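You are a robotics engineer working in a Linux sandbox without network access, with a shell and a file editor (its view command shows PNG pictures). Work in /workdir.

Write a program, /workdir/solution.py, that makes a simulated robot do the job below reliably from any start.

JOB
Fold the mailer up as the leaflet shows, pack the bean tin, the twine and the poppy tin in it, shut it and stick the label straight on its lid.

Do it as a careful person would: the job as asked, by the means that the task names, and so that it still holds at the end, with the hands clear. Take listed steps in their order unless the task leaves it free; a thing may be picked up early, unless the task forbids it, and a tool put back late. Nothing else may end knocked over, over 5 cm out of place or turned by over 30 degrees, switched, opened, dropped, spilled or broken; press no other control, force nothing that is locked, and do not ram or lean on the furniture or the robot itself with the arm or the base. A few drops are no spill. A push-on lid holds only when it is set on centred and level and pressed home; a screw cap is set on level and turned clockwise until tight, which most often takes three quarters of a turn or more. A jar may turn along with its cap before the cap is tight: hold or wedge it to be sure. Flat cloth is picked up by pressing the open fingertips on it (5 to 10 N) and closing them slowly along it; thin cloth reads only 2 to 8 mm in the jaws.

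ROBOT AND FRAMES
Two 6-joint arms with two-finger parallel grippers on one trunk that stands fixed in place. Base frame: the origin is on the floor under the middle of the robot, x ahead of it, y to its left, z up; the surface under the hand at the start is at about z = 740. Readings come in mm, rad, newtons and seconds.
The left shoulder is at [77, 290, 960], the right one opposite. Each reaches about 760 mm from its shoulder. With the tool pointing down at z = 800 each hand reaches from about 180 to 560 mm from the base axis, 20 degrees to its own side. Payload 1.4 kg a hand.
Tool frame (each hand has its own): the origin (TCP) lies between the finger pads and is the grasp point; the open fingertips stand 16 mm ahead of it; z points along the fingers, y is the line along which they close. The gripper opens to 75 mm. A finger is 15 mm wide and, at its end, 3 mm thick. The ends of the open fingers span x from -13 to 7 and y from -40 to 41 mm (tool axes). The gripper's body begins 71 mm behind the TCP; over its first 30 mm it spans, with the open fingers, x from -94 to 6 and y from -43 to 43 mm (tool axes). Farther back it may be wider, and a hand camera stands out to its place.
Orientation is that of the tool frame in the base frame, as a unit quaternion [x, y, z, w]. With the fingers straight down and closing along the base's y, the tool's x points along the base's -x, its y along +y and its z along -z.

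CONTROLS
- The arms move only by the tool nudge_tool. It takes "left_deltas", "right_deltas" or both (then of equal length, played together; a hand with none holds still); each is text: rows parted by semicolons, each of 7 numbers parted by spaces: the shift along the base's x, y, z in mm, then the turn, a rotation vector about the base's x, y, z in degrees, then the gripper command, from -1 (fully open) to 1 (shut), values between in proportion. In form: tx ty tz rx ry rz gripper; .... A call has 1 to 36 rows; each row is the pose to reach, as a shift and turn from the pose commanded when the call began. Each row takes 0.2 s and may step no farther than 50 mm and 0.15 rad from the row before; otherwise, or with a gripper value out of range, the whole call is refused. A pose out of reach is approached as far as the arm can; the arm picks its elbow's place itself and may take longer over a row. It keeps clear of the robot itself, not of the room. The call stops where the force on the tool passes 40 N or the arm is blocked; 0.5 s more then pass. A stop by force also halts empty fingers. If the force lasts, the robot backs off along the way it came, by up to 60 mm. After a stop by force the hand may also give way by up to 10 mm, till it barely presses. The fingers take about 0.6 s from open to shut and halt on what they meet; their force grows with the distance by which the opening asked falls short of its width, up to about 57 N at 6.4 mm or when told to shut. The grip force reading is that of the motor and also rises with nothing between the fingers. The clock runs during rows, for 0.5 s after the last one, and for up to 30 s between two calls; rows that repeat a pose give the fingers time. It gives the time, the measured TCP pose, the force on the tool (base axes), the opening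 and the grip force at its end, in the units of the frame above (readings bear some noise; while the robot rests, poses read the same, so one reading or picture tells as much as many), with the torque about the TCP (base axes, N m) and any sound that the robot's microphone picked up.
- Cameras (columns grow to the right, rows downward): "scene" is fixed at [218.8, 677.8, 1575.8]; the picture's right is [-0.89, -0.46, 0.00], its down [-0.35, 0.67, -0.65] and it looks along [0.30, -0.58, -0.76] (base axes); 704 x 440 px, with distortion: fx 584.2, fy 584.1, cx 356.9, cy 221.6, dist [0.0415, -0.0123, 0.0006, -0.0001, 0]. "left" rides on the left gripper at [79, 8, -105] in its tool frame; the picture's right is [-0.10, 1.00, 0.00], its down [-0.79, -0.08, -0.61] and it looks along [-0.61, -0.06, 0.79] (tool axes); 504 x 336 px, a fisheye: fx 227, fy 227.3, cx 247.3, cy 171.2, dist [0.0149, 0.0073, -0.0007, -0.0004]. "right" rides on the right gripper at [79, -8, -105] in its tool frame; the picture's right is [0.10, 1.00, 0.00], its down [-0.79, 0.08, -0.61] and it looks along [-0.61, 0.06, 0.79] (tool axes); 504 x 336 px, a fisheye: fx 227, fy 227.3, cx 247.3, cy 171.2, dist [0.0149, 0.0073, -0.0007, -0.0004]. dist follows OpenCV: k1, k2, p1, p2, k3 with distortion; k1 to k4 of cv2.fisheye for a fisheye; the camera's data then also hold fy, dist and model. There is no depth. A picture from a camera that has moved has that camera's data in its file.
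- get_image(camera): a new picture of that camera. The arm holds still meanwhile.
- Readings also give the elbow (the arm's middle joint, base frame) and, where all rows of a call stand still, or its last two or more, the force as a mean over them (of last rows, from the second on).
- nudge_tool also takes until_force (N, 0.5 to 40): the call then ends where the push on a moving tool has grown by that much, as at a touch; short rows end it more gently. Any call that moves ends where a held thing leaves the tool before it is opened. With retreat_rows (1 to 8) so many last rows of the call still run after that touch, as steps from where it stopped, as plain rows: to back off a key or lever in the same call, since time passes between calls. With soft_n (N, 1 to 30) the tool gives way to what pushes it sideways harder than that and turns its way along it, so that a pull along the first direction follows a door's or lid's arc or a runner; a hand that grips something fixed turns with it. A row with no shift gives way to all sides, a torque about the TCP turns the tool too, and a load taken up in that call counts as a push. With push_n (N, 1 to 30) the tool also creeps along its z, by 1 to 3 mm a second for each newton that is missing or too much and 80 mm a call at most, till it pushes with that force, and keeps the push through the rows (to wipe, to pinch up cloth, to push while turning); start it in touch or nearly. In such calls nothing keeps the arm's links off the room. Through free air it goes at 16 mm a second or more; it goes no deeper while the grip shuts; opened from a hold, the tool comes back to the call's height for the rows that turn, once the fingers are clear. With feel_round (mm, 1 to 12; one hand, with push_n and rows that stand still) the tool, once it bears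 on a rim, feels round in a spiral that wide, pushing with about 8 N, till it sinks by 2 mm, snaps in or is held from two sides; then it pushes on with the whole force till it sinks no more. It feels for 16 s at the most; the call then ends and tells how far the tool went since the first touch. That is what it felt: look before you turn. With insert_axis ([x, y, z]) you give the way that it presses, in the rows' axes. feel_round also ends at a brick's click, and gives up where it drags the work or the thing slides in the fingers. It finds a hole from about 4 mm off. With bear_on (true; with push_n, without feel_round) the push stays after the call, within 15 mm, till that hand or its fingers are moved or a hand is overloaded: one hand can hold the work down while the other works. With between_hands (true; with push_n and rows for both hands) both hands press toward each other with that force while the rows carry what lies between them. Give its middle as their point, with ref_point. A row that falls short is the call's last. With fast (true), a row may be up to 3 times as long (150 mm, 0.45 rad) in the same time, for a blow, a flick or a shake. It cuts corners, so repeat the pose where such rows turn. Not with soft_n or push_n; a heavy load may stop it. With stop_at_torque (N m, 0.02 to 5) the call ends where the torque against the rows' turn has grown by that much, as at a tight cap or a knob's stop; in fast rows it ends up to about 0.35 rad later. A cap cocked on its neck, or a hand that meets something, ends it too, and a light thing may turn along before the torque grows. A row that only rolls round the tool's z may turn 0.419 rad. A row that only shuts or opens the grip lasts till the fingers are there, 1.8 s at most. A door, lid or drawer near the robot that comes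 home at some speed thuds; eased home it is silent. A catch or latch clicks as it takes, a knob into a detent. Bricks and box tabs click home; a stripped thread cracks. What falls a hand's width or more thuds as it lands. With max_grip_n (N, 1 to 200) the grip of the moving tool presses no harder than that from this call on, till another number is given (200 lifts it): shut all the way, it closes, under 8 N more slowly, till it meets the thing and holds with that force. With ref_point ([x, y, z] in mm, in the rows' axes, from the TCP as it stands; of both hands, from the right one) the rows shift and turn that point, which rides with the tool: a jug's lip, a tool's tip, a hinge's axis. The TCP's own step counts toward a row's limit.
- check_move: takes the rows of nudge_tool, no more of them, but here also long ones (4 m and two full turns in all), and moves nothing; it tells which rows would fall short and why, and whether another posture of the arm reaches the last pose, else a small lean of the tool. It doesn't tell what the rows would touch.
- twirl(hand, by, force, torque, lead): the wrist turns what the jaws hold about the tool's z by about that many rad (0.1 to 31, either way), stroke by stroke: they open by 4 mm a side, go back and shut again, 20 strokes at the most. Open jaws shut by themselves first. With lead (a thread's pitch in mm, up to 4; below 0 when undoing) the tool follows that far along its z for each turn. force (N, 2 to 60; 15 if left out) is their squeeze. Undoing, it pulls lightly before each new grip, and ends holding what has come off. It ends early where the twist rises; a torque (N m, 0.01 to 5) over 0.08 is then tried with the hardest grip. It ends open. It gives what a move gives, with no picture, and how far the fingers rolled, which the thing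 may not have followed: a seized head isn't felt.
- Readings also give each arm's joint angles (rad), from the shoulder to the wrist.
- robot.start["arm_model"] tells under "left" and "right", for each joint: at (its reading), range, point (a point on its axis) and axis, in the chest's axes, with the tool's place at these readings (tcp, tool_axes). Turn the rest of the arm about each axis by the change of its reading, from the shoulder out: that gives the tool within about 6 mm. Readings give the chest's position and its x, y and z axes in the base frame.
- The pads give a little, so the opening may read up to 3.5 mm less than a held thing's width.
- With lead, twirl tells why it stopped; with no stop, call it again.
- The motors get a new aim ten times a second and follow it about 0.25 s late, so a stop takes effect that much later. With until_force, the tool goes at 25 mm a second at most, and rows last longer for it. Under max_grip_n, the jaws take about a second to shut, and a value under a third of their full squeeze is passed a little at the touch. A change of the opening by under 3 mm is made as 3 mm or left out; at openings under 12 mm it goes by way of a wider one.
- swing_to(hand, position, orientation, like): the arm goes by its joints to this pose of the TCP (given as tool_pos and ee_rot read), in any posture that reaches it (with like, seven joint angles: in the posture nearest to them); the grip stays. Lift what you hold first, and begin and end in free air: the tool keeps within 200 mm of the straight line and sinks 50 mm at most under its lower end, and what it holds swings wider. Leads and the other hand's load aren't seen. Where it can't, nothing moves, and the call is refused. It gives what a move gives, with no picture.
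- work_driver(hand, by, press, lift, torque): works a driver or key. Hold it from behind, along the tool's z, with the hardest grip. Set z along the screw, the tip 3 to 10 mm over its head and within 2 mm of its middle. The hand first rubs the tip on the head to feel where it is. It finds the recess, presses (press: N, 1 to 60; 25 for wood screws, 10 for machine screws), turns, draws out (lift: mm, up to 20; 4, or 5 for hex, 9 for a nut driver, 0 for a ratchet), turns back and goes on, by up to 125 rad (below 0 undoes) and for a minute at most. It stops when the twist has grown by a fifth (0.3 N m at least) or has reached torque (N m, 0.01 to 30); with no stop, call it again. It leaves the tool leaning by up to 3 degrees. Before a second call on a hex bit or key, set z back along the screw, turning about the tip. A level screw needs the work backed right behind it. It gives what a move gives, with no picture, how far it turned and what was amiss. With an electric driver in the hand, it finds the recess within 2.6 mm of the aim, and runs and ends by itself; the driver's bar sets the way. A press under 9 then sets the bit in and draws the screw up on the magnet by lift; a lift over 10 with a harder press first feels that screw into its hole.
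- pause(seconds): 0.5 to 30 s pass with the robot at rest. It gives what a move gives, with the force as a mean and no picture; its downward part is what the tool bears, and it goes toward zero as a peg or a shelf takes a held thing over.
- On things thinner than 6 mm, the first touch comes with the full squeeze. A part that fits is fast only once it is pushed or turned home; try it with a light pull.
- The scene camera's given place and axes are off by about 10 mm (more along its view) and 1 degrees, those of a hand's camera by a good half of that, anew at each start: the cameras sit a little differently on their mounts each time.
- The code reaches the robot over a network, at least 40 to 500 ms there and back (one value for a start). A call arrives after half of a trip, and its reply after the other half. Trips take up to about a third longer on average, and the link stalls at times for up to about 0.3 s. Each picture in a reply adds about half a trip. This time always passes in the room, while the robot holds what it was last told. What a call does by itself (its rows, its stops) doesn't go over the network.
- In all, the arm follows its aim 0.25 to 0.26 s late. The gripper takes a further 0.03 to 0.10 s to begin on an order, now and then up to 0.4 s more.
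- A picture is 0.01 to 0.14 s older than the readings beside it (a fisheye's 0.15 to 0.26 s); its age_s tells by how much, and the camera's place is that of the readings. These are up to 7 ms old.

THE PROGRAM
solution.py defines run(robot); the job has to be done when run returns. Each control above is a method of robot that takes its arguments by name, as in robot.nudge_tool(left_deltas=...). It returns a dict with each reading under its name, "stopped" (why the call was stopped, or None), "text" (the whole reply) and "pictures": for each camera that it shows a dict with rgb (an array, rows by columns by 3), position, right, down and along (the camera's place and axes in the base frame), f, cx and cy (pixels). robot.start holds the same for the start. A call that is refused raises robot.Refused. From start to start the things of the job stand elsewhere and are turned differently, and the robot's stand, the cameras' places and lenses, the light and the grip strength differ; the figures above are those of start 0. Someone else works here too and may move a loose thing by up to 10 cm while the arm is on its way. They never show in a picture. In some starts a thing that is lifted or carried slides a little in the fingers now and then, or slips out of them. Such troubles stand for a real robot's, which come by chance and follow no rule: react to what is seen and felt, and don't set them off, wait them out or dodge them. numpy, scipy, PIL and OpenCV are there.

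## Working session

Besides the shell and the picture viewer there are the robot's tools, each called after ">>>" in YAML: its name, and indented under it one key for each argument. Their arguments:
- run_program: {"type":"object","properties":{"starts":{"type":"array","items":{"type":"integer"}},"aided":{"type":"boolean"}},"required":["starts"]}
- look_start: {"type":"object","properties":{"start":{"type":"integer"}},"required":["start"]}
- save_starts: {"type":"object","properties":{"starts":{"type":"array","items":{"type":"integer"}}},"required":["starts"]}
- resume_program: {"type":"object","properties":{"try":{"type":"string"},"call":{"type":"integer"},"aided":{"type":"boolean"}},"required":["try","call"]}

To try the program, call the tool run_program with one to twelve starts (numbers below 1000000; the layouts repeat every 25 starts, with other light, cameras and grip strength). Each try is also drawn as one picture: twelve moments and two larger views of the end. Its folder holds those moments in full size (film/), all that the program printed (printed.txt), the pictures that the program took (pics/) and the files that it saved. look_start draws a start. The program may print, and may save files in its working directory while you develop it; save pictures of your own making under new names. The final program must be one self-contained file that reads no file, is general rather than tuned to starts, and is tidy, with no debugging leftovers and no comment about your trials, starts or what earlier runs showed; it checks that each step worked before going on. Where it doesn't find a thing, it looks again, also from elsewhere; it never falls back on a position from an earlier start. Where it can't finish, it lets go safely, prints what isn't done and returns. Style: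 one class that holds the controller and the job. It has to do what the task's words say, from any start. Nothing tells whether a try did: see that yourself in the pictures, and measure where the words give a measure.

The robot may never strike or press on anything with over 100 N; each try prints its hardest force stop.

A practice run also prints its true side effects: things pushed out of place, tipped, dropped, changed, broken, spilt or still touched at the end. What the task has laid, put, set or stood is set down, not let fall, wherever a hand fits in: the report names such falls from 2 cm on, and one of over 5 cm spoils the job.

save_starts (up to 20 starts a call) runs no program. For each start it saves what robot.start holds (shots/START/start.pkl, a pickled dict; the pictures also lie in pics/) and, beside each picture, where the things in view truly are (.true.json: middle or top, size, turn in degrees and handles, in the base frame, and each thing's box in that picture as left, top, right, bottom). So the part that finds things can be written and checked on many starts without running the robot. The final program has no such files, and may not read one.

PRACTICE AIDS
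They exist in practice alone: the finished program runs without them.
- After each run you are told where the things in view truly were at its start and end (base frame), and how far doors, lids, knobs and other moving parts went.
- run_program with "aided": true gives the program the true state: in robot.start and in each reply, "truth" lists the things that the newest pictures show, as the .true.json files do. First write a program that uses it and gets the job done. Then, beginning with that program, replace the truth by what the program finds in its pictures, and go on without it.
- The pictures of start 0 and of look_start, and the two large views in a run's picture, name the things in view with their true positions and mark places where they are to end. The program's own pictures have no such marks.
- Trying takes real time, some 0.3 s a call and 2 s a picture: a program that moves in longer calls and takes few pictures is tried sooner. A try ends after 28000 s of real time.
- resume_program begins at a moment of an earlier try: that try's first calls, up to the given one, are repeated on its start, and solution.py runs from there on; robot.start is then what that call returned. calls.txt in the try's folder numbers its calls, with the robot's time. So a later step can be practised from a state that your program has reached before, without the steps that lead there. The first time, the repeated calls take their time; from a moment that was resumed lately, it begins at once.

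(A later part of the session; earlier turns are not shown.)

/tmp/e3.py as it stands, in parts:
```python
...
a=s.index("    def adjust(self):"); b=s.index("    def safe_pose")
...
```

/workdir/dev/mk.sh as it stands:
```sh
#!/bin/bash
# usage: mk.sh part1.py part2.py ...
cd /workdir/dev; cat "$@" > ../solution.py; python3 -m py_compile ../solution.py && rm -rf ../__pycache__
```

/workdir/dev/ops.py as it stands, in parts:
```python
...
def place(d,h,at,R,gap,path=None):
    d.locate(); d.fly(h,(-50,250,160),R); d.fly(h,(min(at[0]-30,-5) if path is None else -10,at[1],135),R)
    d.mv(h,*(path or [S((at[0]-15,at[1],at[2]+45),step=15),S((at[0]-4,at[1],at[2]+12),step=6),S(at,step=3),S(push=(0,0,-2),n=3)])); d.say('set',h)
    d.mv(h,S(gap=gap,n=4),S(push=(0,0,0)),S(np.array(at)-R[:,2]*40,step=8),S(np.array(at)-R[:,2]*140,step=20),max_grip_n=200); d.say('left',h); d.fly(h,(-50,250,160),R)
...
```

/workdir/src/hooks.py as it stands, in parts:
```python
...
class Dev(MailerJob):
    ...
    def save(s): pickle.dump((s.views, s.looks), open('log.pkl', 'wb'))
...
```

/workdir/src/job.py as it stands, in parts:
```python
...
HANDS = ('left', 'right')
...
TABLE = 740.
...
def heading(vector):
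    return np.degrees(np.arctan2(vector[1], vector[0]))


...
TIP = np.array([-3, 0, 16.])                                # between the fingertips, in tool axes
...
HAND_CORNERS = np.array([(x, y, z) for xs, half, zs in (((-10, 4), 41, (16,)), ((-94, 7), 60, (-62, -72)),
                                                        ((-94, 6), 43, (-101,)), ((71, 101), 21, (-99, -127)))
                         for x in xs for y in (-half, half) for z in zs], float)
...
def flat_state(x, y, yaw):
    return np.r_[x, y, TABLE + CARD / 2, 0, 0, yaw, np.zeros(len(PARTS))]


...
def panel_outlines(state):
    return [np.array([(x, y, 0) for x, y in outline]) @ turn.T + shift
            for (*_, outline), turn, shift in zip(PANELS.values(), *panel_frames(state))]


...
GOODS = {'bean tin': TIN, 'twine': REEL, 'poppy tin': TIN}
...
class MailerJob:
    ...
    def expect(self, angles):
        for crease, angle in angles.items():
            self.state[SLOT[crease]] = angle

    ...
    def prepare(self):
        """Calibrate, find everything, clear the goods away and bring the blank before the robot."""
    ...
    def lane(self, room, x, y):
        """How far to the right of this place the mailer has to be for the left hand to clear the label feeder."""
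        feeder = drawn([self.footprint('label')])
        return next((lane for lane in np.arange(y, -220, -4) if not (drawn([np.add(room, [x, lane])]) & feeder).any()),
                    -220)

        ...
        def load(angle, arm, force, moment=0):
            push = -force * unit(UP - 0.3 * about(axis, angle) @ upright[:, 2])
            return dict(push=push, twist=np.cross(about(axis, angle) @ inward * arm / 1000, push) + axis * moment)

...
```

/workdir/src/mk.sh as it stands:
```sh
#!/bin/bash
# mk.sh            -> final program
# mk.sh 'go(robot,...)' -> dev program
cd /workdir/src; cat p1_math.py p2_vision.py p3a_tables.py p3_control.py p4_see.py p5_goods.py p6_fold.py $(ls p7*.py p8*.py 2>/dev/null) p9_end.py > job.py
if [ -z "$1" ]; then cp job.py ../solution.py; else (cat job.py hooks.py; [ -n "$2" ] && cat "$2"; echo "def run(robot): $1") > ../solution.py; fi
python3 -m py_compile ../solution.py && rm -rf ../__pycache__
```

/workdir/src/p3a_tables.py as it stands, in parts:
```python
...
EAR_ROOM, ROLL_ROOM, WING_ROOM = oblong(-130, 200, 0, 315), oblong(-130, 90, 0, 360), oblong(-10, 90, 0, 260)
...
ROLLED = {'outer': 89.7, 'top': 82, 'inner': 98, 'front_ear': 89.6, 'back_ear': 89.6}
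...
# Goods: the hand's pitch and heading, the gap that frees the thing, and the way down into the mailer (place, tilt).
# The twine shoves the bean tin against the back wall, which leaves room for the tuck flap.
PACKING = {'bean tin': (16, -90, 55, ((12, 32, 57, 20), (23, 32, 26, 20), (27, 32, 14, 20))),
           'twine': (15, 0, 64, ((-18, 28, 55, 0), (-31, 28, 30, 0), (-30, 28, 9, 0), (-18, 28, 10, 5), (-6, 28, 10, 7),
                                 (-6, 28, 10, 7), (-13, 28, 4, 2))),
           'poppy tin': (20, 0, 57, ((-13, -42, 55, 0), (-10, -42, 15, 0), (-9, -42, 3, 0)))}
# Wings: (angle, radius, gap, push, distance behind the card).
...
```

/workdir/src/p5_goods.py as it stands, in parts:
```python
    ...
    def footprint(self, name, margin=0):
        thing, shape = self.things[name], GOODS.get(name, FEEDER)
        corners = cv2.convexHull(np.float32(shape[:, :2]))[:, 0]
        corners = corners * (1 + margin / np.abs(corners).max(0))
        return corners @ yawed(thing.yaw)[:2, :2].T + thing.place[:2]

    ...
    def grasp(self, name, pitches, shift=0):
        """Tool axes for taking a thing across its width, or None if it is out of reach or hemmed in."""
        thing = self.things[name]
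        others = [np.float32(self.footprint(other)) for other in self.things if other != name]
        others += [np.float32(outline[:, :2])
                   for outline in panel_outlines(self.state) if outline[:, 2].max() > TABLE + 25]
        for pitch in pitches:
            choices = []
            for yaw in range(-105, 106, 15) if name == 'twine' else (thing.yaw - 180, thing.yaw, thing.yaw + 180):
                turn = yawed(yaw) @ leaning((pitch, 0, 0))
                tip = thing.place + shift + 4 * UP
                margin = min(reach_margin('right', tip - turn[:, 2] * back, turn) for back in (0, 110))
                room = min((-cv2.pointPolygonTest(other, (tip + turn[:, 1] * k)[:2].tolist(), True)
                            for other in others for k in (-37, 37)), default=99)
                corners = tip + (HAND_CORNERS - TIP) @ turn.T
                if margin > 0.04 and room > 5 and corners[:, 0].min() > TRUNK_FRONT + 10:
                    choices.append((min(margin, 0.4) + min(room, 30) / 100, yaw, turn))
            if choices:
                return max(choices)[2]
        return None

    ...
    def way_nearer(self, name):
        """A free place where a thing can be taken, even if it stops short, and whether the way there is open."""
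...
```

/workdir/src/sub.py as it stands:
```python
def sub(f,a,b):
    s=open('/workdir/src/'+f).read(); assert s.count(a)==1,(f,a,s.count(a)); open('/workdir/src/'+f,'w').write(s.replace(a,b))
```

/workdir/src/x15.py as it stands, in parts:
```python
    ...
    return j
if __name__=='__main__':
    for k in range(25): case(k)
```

```bash
cd /workdir/runs; for s in 4006 4010; do echo $s; ls 111_start$s/pics/*.png | sed 's/.*\///; s/.png//; s/_right/r/; s/_left/l/; s/_scene/s/' | sort -n | tr '\n' ' '; echo; done
```

```text
4006
000l 000r 000s 006s 011r 014r 016r 019r 021r 024r 026r 029r 032r 034r 037r 045l 048l 050l 053l 055l 057l 060l 062l 065l 067l 074s 076r 080s 081s 082s 083s 087r 095r 097r 099r 109r 120r 121l 122s 131r 132l 133s 143r 144l 145s 148s 152r 155r 157r 159r 162r 164r 166r 168r 170r 173r 175r 177r 184l 186l 188l 190l 192l 195l 197l 199l 201l 204l 206l 208l 210l 216s 219r 220l 221s 232r 233l 234s 248r 249l 250s 270l 271r 272s 296r 297l 298s 322r 323l 324s 348r 349l 350s 360r 361l 362s 372r 373l 374s 391r 392l 393s 417r 418l 419s 436r 437l 438s 462r 463l 464s 487r 488l 489s 507r 508l 509s 527r 528l 529s 547r 548l 549s 566r 567l 568s 578r 579l 580s 599r 600l 601s 624r 625l 626s 633r 634l 635s 637r 638l 639s 656r 657l 658s 676r 677l 678s 698r 699l 700s 719r 720l 721s 744r 745l 746s 756r 757l 758s 767r 768l 769s 788r 789l 790s 796r 797l 798s 807r 808l 809s 816r 817l 818s 826r 827l 828s 836l 837r 838s 842l 843r 844s 852l 853r 854s 862l 863r 864s 868r 869l 870s 876r 877l 878s 882r 883l 884s 892r 893l 894s 902r 903l 904s 911r 912l 913s 919r 920l 921s 946l 947r 948s 954l 955r 956s 963l 964r 965s 993r 994l 995s 997r 1004l 1005r 1006s 1013r 1020l 1021r 1022s 1029r 1031r 1038l 1039r 1040s 1047r 1048l 1049s 1055l 1056r 1057s 1068r 1069l 1070s 1076r 1077l 1078s 1089l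 1090r 1091s 1094l 1095r 1096s 1103l 1104r 1105s 1129l 1130r 1131s 1134s 1137r 1138l 1139s 1141l 1148r 1149l 1150s 1153r 1154l 1155s 1156r 1159r 1160l 1161s 1162r 1165r 1166l 1167s 1168r 1178r 1179l 1180s 1193r 1194l 1195s 1196r 1198r 1199l 1200s 
4010
000l 000r 000s 007s 012r 015r 017r 019r 022r 024r 027r 029r 032r 034r 036r 044l 047l 049l 052l 054l 057l 059l 062l 064l 067l 074s 076r 080s 082r 083s 085r 086s 088r 089s 093r 100r 102r 112r 122s 125r 127r 138r 139l 140s 153r 154l 155s 158s 162r 165r 167r 169r 171r 174r 176r 178r 180r 182r 185r 187r 193l 196l 198l 200l 202l 205l 207l 209l 211l 214l 216l 218l 220l 226s 229r 230l 231s 242r 243l 244s 258r 259l 260s 274l 275r 276s 298r 299l 300s 316r 317l 318s 342r 343l 344s 357r 358l 359s 377r 378l 379s 392r 393l 394s 412r 413l 414s 437r 438l 439s 452r 453l 454s 470r 471l 472s 490r 491l 492s 507r 508l 509s 526r 527l 528s 546r 547l 548s 555r 556l 557s 559r 560l 561s 584r 585l 586s 595r 596l 597s 610r 611l 612s 618r 619l 620s 629r 630l 631s 638r 639l 640s 648r 649l 650s 658r 659l 660s 668l 669r 670s 674l 675r 676s 680l 681r 682s 684l 685r 686s 690l 691r 692s 700l 701r 702s 710l 711r 712s 716r 717l 718s 724r 725l 726s 730r 731l 732s 740r 741l 742s 750r 751l 752s 759r 760l 761s 767r 768l 769s 796l 797r 798s 804l 805r 806s 813l 814r 815s 843r 844l 845s 847r 854l 855r 856s 863r 870l 871r 872s 879r 886l 887r 888s 895r 896l 897s 903l 904r 905s 916r 917l 918s 924r 925l 926s 937l 938r 939s 942l 943r 944s 951l 952r 953s 977l 978r 979s 982s 985r 986l 987s 989l 996r 997l 998s 1001r 1002l 1003s 1004r 1007r 1008l 1009s 1010r 1020r 1021l 1022s 1035r 1036l 1037s 1038r 1040r 1041l 1042s 
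```

View /workdir/runs/111_start4006/film.png

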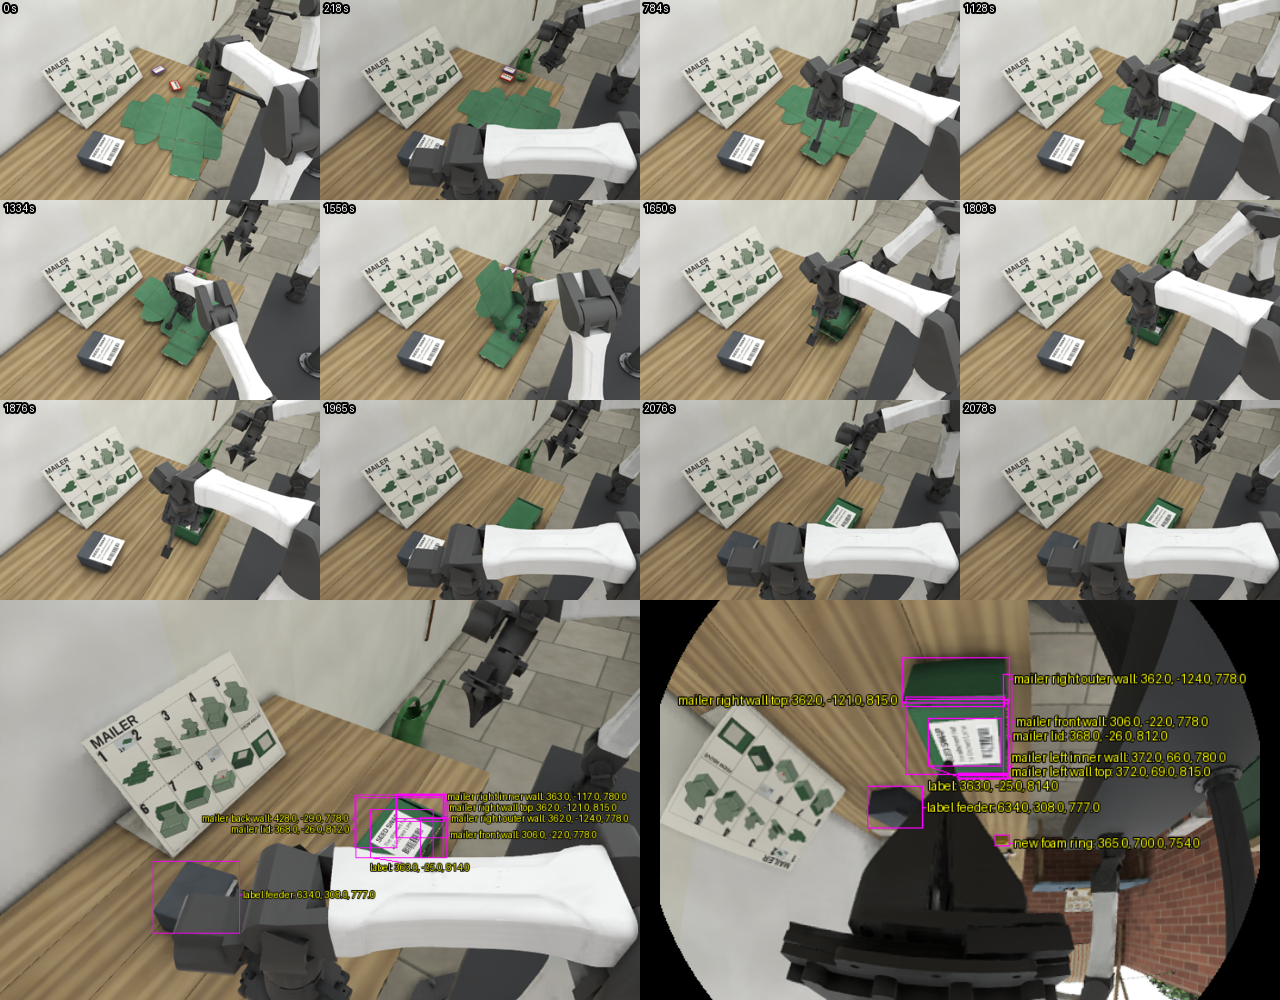

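```bash
cd /workdir/runs; python3 - <<'EOF'
from PIL import Image
rows=[('4006',['270l','296r','322r','348r']),('4006',['417r','487r','624r','744r']),('4010',['274l','298r','342r','412r']),('4010',['490r','546r','584r','595r'])]
im=Image.new('RGB',(504*4,336*4))
for r,(s,ns) in enumerate(rows):
    for i,n in enumerate(ns):
        im.paste(Image.open(f'111_start{s}/pics/{n[:-1]}_{"right" if n[-1]=="r" else "left"}.png'),(504*i,336*r))
im.save('/tmp/a.png')
EOF
ls 111_start4006/film; cat /workdir/src/hooks.py | head -120
```

```text
00_0s.png
01_218s.png
02_784s.png
03_1128s.png
04_1334s.png
05_1556s.png
06_1650s.png
07_1808s.png
08_1876s.png
09_1965s.png
10_2076s.png
11_2078s.png


# ================================================================ DEV ONLY
import pickle, glob, os, time, threading, _thread, traceback
np.set_printoptions(precision=1, suppress=True, linewidth=200)
def dbg(*a):
    with open('dbg.txt', 'a') as f: print(*a, file=f)
def watchdog(sec):
    def stop():
        _thread.interrupt_main(); time.sleep(30); os._exit(1)
    t = threading.Timer(sec, stop); t.daemon = True; t.start()
TRUE = {'front wall': 'front', 'back wall': 'back', 'lid': 'lid', 'tuck flap': 'tuck'}
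for _h in HANDS:
    TRUE.update({f'{_h} {a}': f'{_h} {b}' for a, b in (('front ear', 'front_ear'), ('back ear', 'back_ear'), ('lid wing', 'wing'), ('outer wall', 'outer'), ('wall top', 'top'), ('inner wall', 'inner'))})
def short(k): return k.replace('left ', 'L').replace('right ', 'R').replace('front_ear', 'fe').replace('back_ear', 'be')
class Spy:
    def __init__(s, robot, n): s.robot = robot; s.n = n; s.Refused = robot.Refused; s.start = robot.start; s.job = None; s.pics = 0
    def __getattr__(s, k):
        f = getattr(s.robot, k)
        def g(**kw):
            s.n += 1; r = f(**kw); s.job.note(r); s.pics += k == 'get_image'
            ex = [l for l in r['text'].split('\n') if not l.startswith(('time', 'left_', 'right_', 'chest', 'left joints', 'right joints', 'stops so', 'picture', 'truth'))]
            if k != 'get_image' and (ex or r['stopped']): dbg('   >>', s.n, str(ex)[:260])
            return r
        return g
class Dev(MailerJob):
    verbose = True; holder = carried = None; locked = {}; reviving = False; detail = (); quiet = ('prise', 'slide', 'pick', 'clear_away', 'hover'); correct = False
    def __init__(s, robot):
        s.truth = {}; s.fresh = {}; s.said = {}; s.gauge = None; s.views = []; s.looks = []; s.note(robot.start)
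        super().__init__(Spy(robot, 0)); s.robot.job = s
    def __getstate__(s): return {k: v for k, v in s.__dict__.items() if k not in ('robot', 'views', 'looks', 'reading')}
    def keep(s, name=None):
        s.calls = s.robot.n; os.makedirs('st', exist_ok=True); pickle.dump(s.__getstate__(), open(f'st/{name or s.calls}.pkl', 'wb'))
    def mark(s, name): s.keep(name); dbg('MARK', name, 'call', s.robot.n, 'real %.0f' % (time.time() - T0))
    def note(s, r):
        T = {t['name']: t for t in r.get('truth', [])}; s.truth.update(T); s.fresh = {TRUE[k[7:]]: t['now'] for k, t in T.items() if k[7:] in TRUE}
        m = T.get('mailer')
        if m:
            B = yawed(m['yaw'] + 90)
            for w, kids in (('back', ('lid', 'left back ear', 'right back ear')), ('front', ('left front ear', 'right front ear'))):
                for k in kids:
                    t = T.get('mailer ' + k)
                    if t and w not in s.fresh and m['tilt'] < 3:
                        if k == 'lid': v = B.T @ (np.array(t['pivot']) - m['centre']) - [61.3, 0, 0]
                        else: v = B.T @ t['axis']; v = v * np.sign(v[2] + 1e-6) * [1 if w == 'back' else -1, 1, 1]
                        if v[2] > 0.1: s.fresh[w] = np.degrees(np.arctan2(v[2], v[0]))
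            s.fresh.update(x=m['centre'][0], y=m['centre'][1], yaw=wrapped(m['yaw'] + 90), tilt=m['tilt'])
            if s.gauge is not None:
                p = s.mine(m['centre']); s.fresh.update(x=p[0], y=p[1], yaw=s.fresh['yaw'] + s.gauge[2])
        t, m = T.get('label'), T.get('mailer lid')
        if m and getattr(s, 'labelling', 0): s.lid = m
        if t and hasattr(s, 'lid'):
            m = s.lid; yaw = heading(m['axis']) + 90; v = yawed(yaw).T @ (np.array(t['centre']) - m['centre'])
            s.fresh.update(lx=v[0], ly=v[1], lz=t['centre'][2], lyaw=wrapped(t['yaw'] + 90 - yaw), ltilt=t['tilt'])
            if 'label feeder' in T: s.fresh.update(fx=T['label feeder']['centre'][0], fy=T['label feeder']['centre'][1])
    def label_on_lid(s):
        f = super().label_on_lid(); dbg(s.robot.n, 'LABEL seen', f and (np.round(f.place[:2], 1), round(f.yaw, 1)), 'true', [round(s.fresh.get(k, 99), 1) for k in ('lx', 'ly', 'lyaw', 'lid')], s.state[[0, 1, 5]]); return f
    def stick_label(s):
        s.labelling = 1; super().stick_label()
    def mine(s, p): return yawed(s.gauge[2]) @ (np.array(p, float) - s.gauge[0]) + s.gauge[1] if s.gauge is not None else np.array(p, float)
    def changes(s):
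        a = {k: round(v) for k, v in s.fresh.items() if abs(v - s.said.get(k, 0)) > 1.6}; s.said.update(a)
        return ' '.join('%s=%d' % (short(k), v) for k, v in a.items())
    def play(s, hand, plan, **o):
        ok = super().play(hand, plan, **o); s.keep(); tag = [f.name for f in traceback.extract_stack() if f.name not in ('play', 'glide', 'move', 'sweep', 'travel', 'fly', '<lambda>', '<genexpr>', 'insist', 'play2')][-1]
        if s.verbose and tag not in ('calibrate_hand', 'spread_arms') + s.quiet:
            c = s.changes(); axes = s.site(hand)[1]; e = axes.T @ (s.pose(hand)[0] - s.arms[hand].goal[0])
            if c or tag in s.detail or not (tag in ('look', 'rise') or np.linalg.norm(e) < 7):
                dbg(s.robot.n, tag, hand[0], np.round(s.where(hand)), 'err', np.round(e), 'op %.0f' % s.opening(hand), *(['F', np.round(axes.T @ s.reading[hand + '_force'])] if np.abs(s.arms[hand].load[:3]).max() > 6 else []), *(['tilt %.1f gf %.0f' % (np.degrees(np.arcsin(s.pose(hand)[1][2, 1])), s.reading[hand + '_grip_force'])] if tag == 'prise' else []), c)
        if s.fresh.get('tilt', 0) > 50: raise RuntimeError('tipped')
        return ok
    def see(s, camera):
        v = super().see(camera); v.index = s.robot.pics - 1
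        s.views.append(dict({k: getattr(v, k) for k in ('camera', 'lens', 'eye', 'axes', 'doubt', 'arms', 'given', 'index')}, cast=s.casts[camera], call=s.robot.n, fresh=dict(s.fresh), state=s.state.copy(),
                            things={k: (s.mine(t['centre']), t['yaw'] + (s.gauge[2] if s.gauge else 0), t['tilt']) for k, t in s.truth.items() if k in (*GOODS, 'label')}))
        s.keep(); return v
    def learn(s, view):
        ok = super().learn(view)
        if not ok: dbg('  learn failed', s.robot.n, view.camera)
        return ok
    def calibrate(s, counts):
        v = super().calibrate(counts); m = s.truth.get('mailer')
        dbg('calibrated', {c: '%.1f' % np.mean([np.sum(s.misfit(k, s.calibration) ** 2) / 6 for k in s.sights if k.camera == c] or [0]) for c in UNKNOWNS}, s.state[[0, 1, 5]], m and (m['centre'], m['yaw'] + 90))
        for h in HANDS: dbg('   ', h, 'lag', s.arms[h].lag * 1e3, 'bias', s.arms[h].bias * 1e3, 'foot', s.errors(h)[30:33], 'cam', s.errors(h)[6:9])
        if m:
            a = np.array(s.truth['mailer left inner wall']['pivot']) - s.truth['mailer right inner wall']['pivot'] if all(f'mailer {h} inner wall' in s.truth for h in HANDS) else level(m['yaw'] + 180)
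            yaw = heading(a) - 90; yaw = yaw if abs(wrapped(yaw - m['yaw'] - 90)) < 0.7 else m['yaw'] + 90
            s.gauge = np.r_[m['centre'][:2], 0], np.r_[s.state[:2], 0], wrapped(s.state[5] - yaw)
        return v
    def survey_table(s, view): super().survey_table(view); dbg(s.table)
    def spot(s, view, name):
        f = super().spot(view, name); t = s.truth.get(name)
        dbg(s.robot.n, 'spot', name, view.camera, f and (f.place[:2], round(f.yaw), round(f.miss, 1)), 'err', f and t and ((f.place - s.mine(t['centre']))[:2], round(wrapped(f.yaw - t['yaw'] - (90 if name == 'label' else 0), 180)))); return f
    def estimate(s, views, unsure):
        fit = super().estimate(views, unsure); s.last = Record(found=fit.found, share=fit.share, spread=fit.spread)
        s.looks.append(dict(views=[v.index for v in views], unsure=unsure, locked=dict(s.locked), prior=s.state.copy(), fit=fit.state.copy(), fresh=dict(s.fresh))); return fit
    def look(s, hand, stance=HIGH_VIEW, unsure=None):
        try: super().look(hand, stance, unsure)
        except RuntimeError as e:
            dbg('LOOK FAILED', e)
            if not (s.correct and s.fresh): raise
        true = {}
        for v in s.views[-3:]: true.update(v['fresh'])
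        bad = {k: s.angle(k) - v for k, v in true.items() if k in SLOT and abs(s.angle(k) - v) > (1.4 if k in ('x', 'y', 'yaw') else 2.5 if k in (unsure or ()) or k in ('front', 'back') else 6)}
        dbg(s.robot.n, 'LOOK', hand[0], '%d %.2f' % (s.last.found, s.last.share), ' '.join('%s=%.0f' % (short(k), s.angle(k)) for k in unsure or ()), '| off:', ' '.join('%s%+.0f' % (short(k), v) for k, v in bad.items()), '|', s.changes())
        if s.correct and true.get('tilt', 0) < 4: s.expect({k: true[k] for k, v in bad.items() if abs(v) > 4})
        s.keep()
    def carry_out(s, name, stage):
        ok = super().carry_out(name, stage)
        if ok: s.mark(stage.__name__)
        if ok and s.truth and stage.__name__ in ('pack', 'shut'):
            T = s.truth; m = T['mailer']; B = yawed(m['yaw'] + 90); dbg('GOODS', *[np.round(B.T @ (np.array(T[k]['centre']) - np.r_[m['centre'][:2], 740])) for k in GOODS])
        s.save(); return ok
    def withdraw(s): dbg('SETBACK', traceback.format_exc().strip().split('\n')[-1], [f.name for f in traceback.extract_tb(__import__('sys').exc_info()[2])]); super().withdraw()
    def stages(s):
        L = super().stages(); names = [f.__name__ for _, f in L]
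        return [a for a in L[names.index(s.first) if s.first else 0:names.index(s.final) + 1 if s.final else None]]
    def save(s): pickle.dump((s.views, s.looks), open('log.pkl', 'wb'))
def begin(robot, state=None):
    global T0; T0 = time.time()
```

View /tmp/a.png

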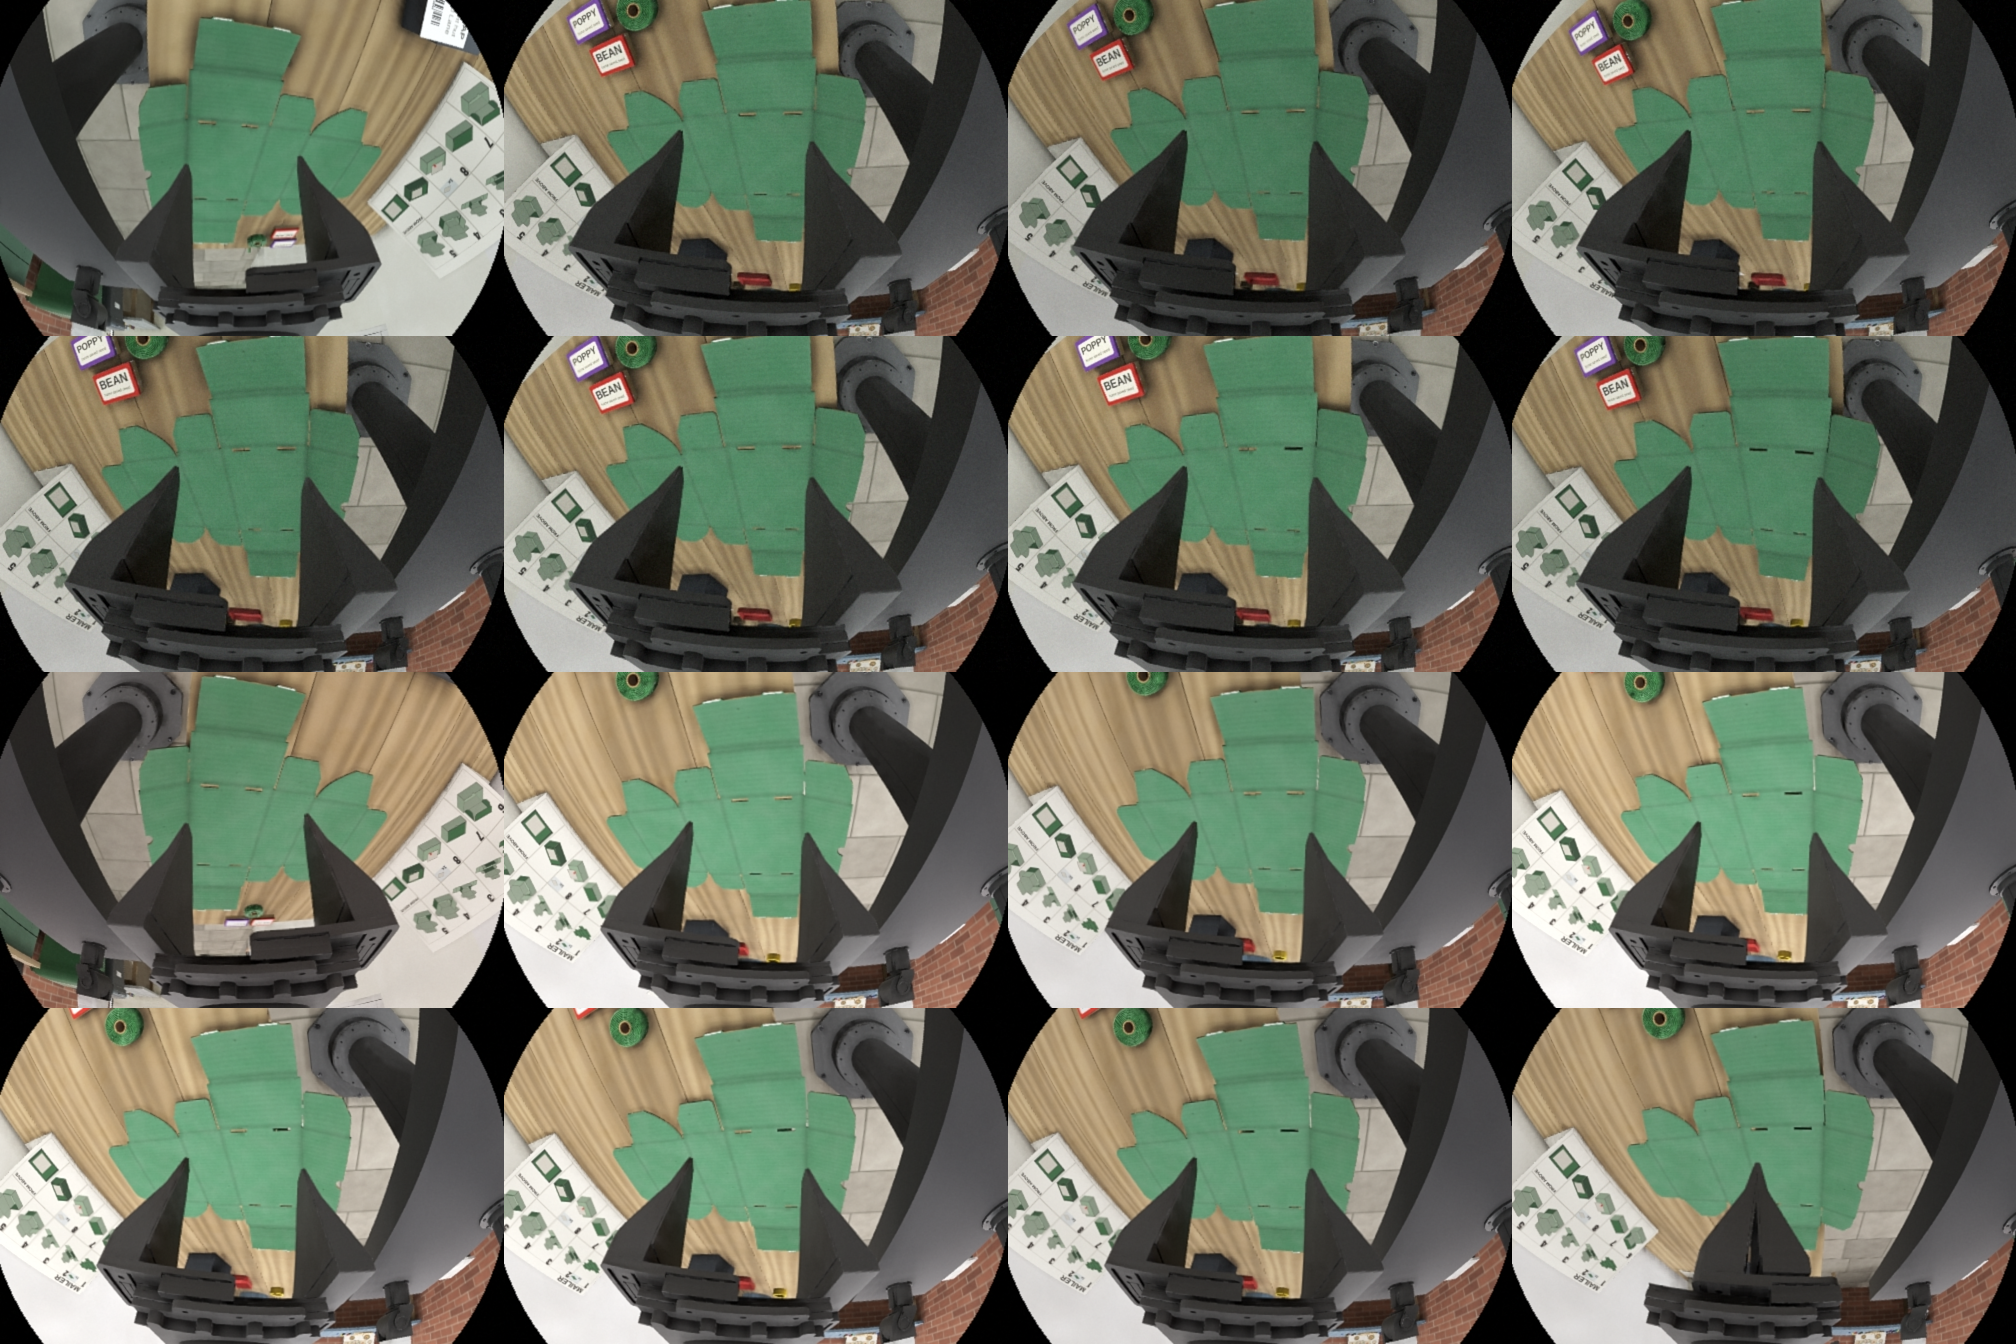

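```bash
cd /workdir/runs; python3 - <<'EOF'
import glob,json,re,numpy as np
for d in sorted(glob.glob('108_*')+glob.glob('109_*')+glob.glob('111_*')):
    P=sorted((int(re.match(r'\d+',p.split('/')[-1]).group()),p.split('_')[-1][0],p) for p in glob.glob(d+'/pics/*.json') if 'true' not in p)
    looks=[]
    for a,b,c in zip(P,P[1:],P[2:]):
        if a[0] and b[0]==a[0]+1 and c[0]==a[0]+2 and c[1]=='s' and {a[1],b[1]}=={'l','r'}:
            j=json.load(open(a[2])); looks.append((a[0],a[1],round(j['position'][2])))
    s='';prev=0
    for n,h,z in looks:
        s+=' %s%d'%(h if z<1000 else h.upper(),n-prev); prev=n
    print(d[:3],d[9:],' '.join(s.split()[:24]))
EOF
sed -n 120,160p /workdir/src/hooks.py; cat /workdir/src/pr.py; grep -n "def until" -A12 /workdir/src/p*.py
```

```text
108 10 R128 R15 R76 R13 R16 L16 R16 R16 R14 R15 R8 R11 R9 R11 L10 L6 L10 L10 R6 R8 R10 R10 R9 R8
108 14 R113 R13 R78 R21 R16 L20 R22 R23 R13 R9 R16 R23 R18 R22 R8 R11 R9 R10 L10 L6 L10 L10 R6 R8
108 15 R124 R15 R10 R12 R22 R13 R9 R74 R12 R15 L16 R22 R8 R11 R9 R10 L10 L6 L10 L10 R6 R8 R6 R10
108 3 R116 R14 R10 R13 R76 R19 R16 L20 R20 R16 R10 R9 R8 R11 R9 R10 L10 L6 L10 L10 R6 R8 R10 R10
108 37 R96 R12 R80 R23 R20 L20 R21 R20 R19 R13 R9 R8 R11 R9 R10 L10 L6 L10 L10 R6 R8 R6 R10 R10
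108 39 R112 R11 R78 R22 R20 L21 R20 R26 R15 R12 R8 R11 R9 R11 L10 L6 L10 L10 R6 R8 R6 R10 R10 R9
108 40 R124 R14 R10 R13 R20 R13 R9 R74 R12 R12 R16 L22 R22 R15 R26 R16 R10 R8 R11 R9 R10 L10 L6 L10
108 6 R120 R11 R12 R76 R13 R16 L21 R21 R8 R11 R9 R11 L10 L6 L10 L10 R6 R8 R6 R10 R10 R9 R8 L30
109 128 R113 R14 R12 R12 R13 R75 R15 R16 R16 L19 R20 R20 R15 R12 R8 R11 R9 R10 L10 L10 L10 R6 R8 R10
109 18 
109 19 R129 R11 R76 R21 R16 L16 R21 R15 R8 R11 R9 R11 L10 L6 L10 L10 R6 R8 R6 R10 R10 R9 R8 L29
109 20 R127 R78 R21 R17 L17 R21 R21 R20 R20 R13 R8 R11 R9 R10 L10 L6 L10 L10 R6 R8 R6 R10 R10 R9
109 2012 R87 R15 R79 R20 R17 L16 R20 R21 R19 R22 R23 R13 R8 R11 R9 R10 L10 L6 L10 L10 R6 R8 R6 R10
109 21 R127 R11 R77 R13 R16 L21 R16 R22 R24 R11 R9 R10 L10 L6 L10 L10 R6 R8 R10 R10 R9 R8 L29 L8
109 22 R115 R12 R10 R76 R21 R19 L19 R15 R8 R11 R9 R11 L10 L10 L10 R6 R8 R10 R10 R9 R8 L30 L8 L6
109 23 R119 R11 R12 R86 R26 R26 R26 R26 R42 R40 R12 R19 R18 R16 L15 R20 R20 R13 R8 R11 R9 R10 L10 L6
109 24 R109 R11 R13 R10 R76 R13 R16 L20 R20 R20 R24 R11 R9 R11 L10 L6 L10 L10 R6 R8 R10 R10 R9 R8
109 3009 R104 R13 R77 R20 R16 L20 R20 R21 R15 R21 R21 R13 R15 R24 R20 R15 R8 R11 R9 R10 L10 L6 L10 L10
111 4001 R113 R12 R78 R13 R16 L16 R17 R8 R11 R9 R11 L10 L6 L10 L10 R6 R8 R6 R10 R10 R9 R8 L30 L8
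111 4002 R111 R17 R10 R13 R76 R20 R17 L16 R15 R11 R8 R11 R9 R11 L10 L10 L10 R6 R8 R10 R10 R9 R8 L30
111 4006 R120 R11 R12 R76 R13 R16 L22 R26 R26 R26 R12 R12 R19 R26 R19 R26 R25 R20 R20 R20 R19 R12 R21 R25
111 4007 R105 R12 R79 R13 R16 L21 R19 R20 R16 R8 R11 R9 L21 L10 L10 R6 R8 R10 R10 R9 R8 L29 L8 L6
111 4010 R138 R15 R76 R13 R16 L16 R24 R18 R26 R15 R20 R15 R20 R25 R15 R18 R20 R17 R19 R20 R9 R4 R25 R11
111 4013 R140 R11 R13 R75 R12 R16 L19 R15 R23 R9 R11 R9 L21 L6 L10 L10 R6 R8 R6 R10 R10 R9 R8 L30
111 4015 R141 R15 R12 R13 R9 R31 R75 R12 R17 L16 R15 R24 R17 R8 R11 R9 R10 L10 L6 L10 L10 R6 R8 R6
111 4018 R137 R11 R13 R76 R13 R14 R26 R12 R12 R15 L19 R15 R15 R8 R11 R9 R10 L10 L10 R6 L8 L6 L10 L10
111 4020 R142 R78 R21 R16 L17 R21 R22 R13 R8 R11 R9 R10 L10 L6 L10 L10 R6 R8 R6 R10 R10 R9 R8 L30
111 4021 R122 R11 R77 R13 R16 L21 R21 R20 R10 R8 R11 R9 L21 L6 L10 L10 R6 R8 R10 R10 R9 R8 L29 L8
111 4022 R112 R13 R10 R76 R21 R19 L19 R18 R20 R8 R11 R9 R11 L10 L6 L10 L10 R6 R8 R10 R10 R9 R8 L30
111 4023 R109 R13 R13 R76 R15 R15 R15 R16 L16 R15 R12 R8 R11 R9 R11 L10 L6 L10 L10 R6 R8 R6 R10 R10
    global T0; T0 = time.time()
    if state is None: return Dev(robot)
    D = [pickle.load(open(glob.glob('/workdir/runs/%s*/st/%s.pkl' % tuple(one.split('/')))[0], 'rb')) for one in state.split('|')]
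    d = Dev.__new__(Dev); d.__dict__.update(min(D, key=lambda k: sum(min(np.linalg.norm(k['arms'][h].sent[0] - robot.start[h + '_tool_pos']), np.linalg.norm(forward(h, k['arms'][h].joints)[0] - robot.start[h + '_tool_pos'])) for h in HANDS)))
    d.views = []; d.looks = []; d.robot = Spy(robot, d.calls); d.robot.job = d; d.reading = robot.start; return d
def go(robot, state=None, first=None, final=None, limit=2400, extra=None, until=None):
    if until: limit = until - time.time()
    if until and limit < 420: return
    watchdog(limit); d = begin(robot, state); d.first = first; d.final = final
    try: extra(d) if extra else d.work()
    except BaseException: dbg(traceback.format_exc()); print(traceback.format_exc()[-600:])
    dbg('END', d.robot.n, 'real %.0f' % (time.time() - T0)); d.save()
import re,sys,glob
for f in sorted(glob.glob('/workdir/runs/%s*/dbg.txt'%sys.argv[1])):
    out=''
    for l in open(f):
        if l.startswith('-----'): out+='\n'+l.strip()[6:]+': '
        elif ' grip ' in l: out+=re.search(r'op (\d+)',l)[1]+' '
        elif ' prise ' in l and 'tilt' in l and abs(float(re.search(r'tilt (\S+)',l)[1]))>11: out+='| '+l[l.index('op '):].strip()[:70].replace('tilt','t')+' ' if 'op 7' not in l or '=' in l else ''
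        elif '>>' in l: out+=' STOP'+l[25:75]
        elif 'Error' in l: out+=l
    print(f,re.sub(r'F \[[^]]*\] ','',out))
/workdir/src/p3_control.py:282:    def until(self, what, done, act, tries=3):
/workdir/src/p3_control.py-283-        """Act till `done` holds."""
/workdir/src/p3_control.py-284-        for attempt in range(tries):
/workdir/src/p3_control.py-285-            if done():
/workdir/src/p3_control.py-286-                return
/workdir/src/p3_control.py-287-            act(attempt)
/workdir/src/p3_control.py-288-        if not done():
/workdir/src/p3_control.py-289-            raise RuntimeError(what)
/workdir/src/p3_control.py-290-
```

```bash
cd /workdir/src; cp -r ../src ../src_bak111; python3 - <<'EOF'
from sub import sub
sub('p5_goods.py','''        thing = self.things[name]
        others = [np.float32(self.footprint(other)) for other in self.things if other != name]
        others += [np.float32(outline[:, :2])
                   for outline in panel_outlines(self.state) if outline[:, 2].max() > TABLE + 25]
''','''        thing, panels = self.things[name], panel_outlines(self.state)
        others = [np.float32(self.footprint(other)) for other in self.things if other != name]
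        others += [np.float32(outline[:, :2]) for outline in panels if outline[:, 2].max() > TABLE + 25]
        open_lid = [corner[:2].tolist() for outline in panels for corner in outline if corner[2] > TABLE + 100]
''')
sub('p5_goods.py','''                room = min((-cv2.pointPolygonTest(other, (tip + turn[:, 1] * k)[:2].tolist(), True)
                            for other in others for k in (-37, 37)), default=99)
                corners = tip + (HAND_CORNERS - TIP) @ turn.T
''','''                corners = tip + (HAND_CORNERS - TIP) @ turn.T
                shadow = cv2.convexHull(np.float32(corners[:, :2]))
                room = min([99, *(-cv2.pointPolygonTest(other, (tip + turn[:, 1] * k)[:2].tolist(), True)
                                  for other in others for k in (-37, 37)),
                            *(-cv2.pointPolygonTest(shadow, corner, True) - 10 for corner in open_lid)])
''')
EOF
./mk.sh; cat > x20.py <<'EOF'
src=open('/workdir/src/x15.py').read(); exec(src[:src.index("if __name__")])
def folded(j,x,y,yaw=0):
    j.state=flat_state(x,y,yaw); j.locked={}
    j.expect({'front':89,'back':91,**{f'{h} {k}':v for h in HANDS for k,v in ROLLED.items()}})
j=load(2); j.things['twine'].place[:2]=526,-262; j.things['poppy tin'].place[:2]=524,-335; j.things['bean tin'].place[:2]=398,-65
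for st in ((365,-43,11),(375,-50,0),(385,-60,0)):
    folded(j,*st); g=j.grasp('twine',[15]); print(st,g is not None and heading(g[:,2]))
for k in range(25):
    j=load(k); j.prepare(); out=[]
    y=j.lane(ROLL_ROOM,j.hold_x,j.work_y)
    for yy in (j.work_y-6,min(y,j.work_y)-10):
        folded(j,j.hold_x-10,max(yy,-70))
        for n in GOODS:
            g=j.grasp(n,[PACKING[n][0]]); out.append('%s%s'%(n[0],'NONE'+str(j.things[n].place[:2].round())+str(j.way_nearer(n)) if g is None else round(heading(g[:,2]))))
    print(k,*out)
EOF
python3 x20.py
```

```text
(365, -43, 11) 59.99999999999999
(375, -50, 0) 75.0
(385, -60, 0) 59.99999999999999
0 b0 t30 p0 b0 t30 p0
1 b45 t-30 p-45 b45 t-30 p-45
2 b0 t30 p11 b0 t30 p11
3 bNONE[ 504. -276.](array([ 444., -280.,  740.]), np.True_) t60 p-44 bNONE[ 504. -276.](array([ 428., -312.,  740.]), np.False_) t60 p-44
4 b-23 t30 p0 b-23 t30 p0
5 b0 t0 p0 b0 t0 p0
6 b0 t60 pNONE[ 572. -356.](array([ 432., -296.,  740.]), np.False_) b0 t60 pNONE[ 572. -356.](array([ 432., -296.,  740.]), np.False_)
7 b60 t30 p32 b60 t30 p32
8 b0 t60 p0 b0 t60 p0
9 b33 t-15 p0 b33 t-15 p0
10 b0 t30 p0 b0 t30 p0
11 b0 t0 p0 b0 t0 p0
12 b78 t60 p61 b78 t60 p61
13 b0 t-60 p0 b0 t-60 p0
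14 b-24 t15 p0 b-24 t15 p0
15 b0 t30 p-24 b0 t30 p-24
16 b0 t-45 p-82 b0 t-45 p-82
17 b0 t0 p0 b0 t0 p0
18 b0 t45 p0 b0 t45 p0
19 bNONE[ 560. -356.](array([ 424., -356.,  740.]), np.False_) t45 p0 bNONE[ 560. -356.](array([ 424., -356.,  740.]), np.False_) t45 p0
20 b0 t30 p0 b0 t30 p0
21 bNONE[ 572. -292.](array([ 572., -260.,  740.]), np.True_) t0 pNONE[ 560. -356.](array([ 432., -352.,  740.]), np.False_) bNONE[ 572. -292.](array([ 572., -260.,  740.]), np.True_) t0 pNONE[ 560. -356.](array([ 432., -352.,  740.]), np.False_)
22 b55 t75 p0 b55 t75 p0
23 b0 t45 p0 b0 t45 p0
24 b0 t-15 p0 b0 t-15 p0
```

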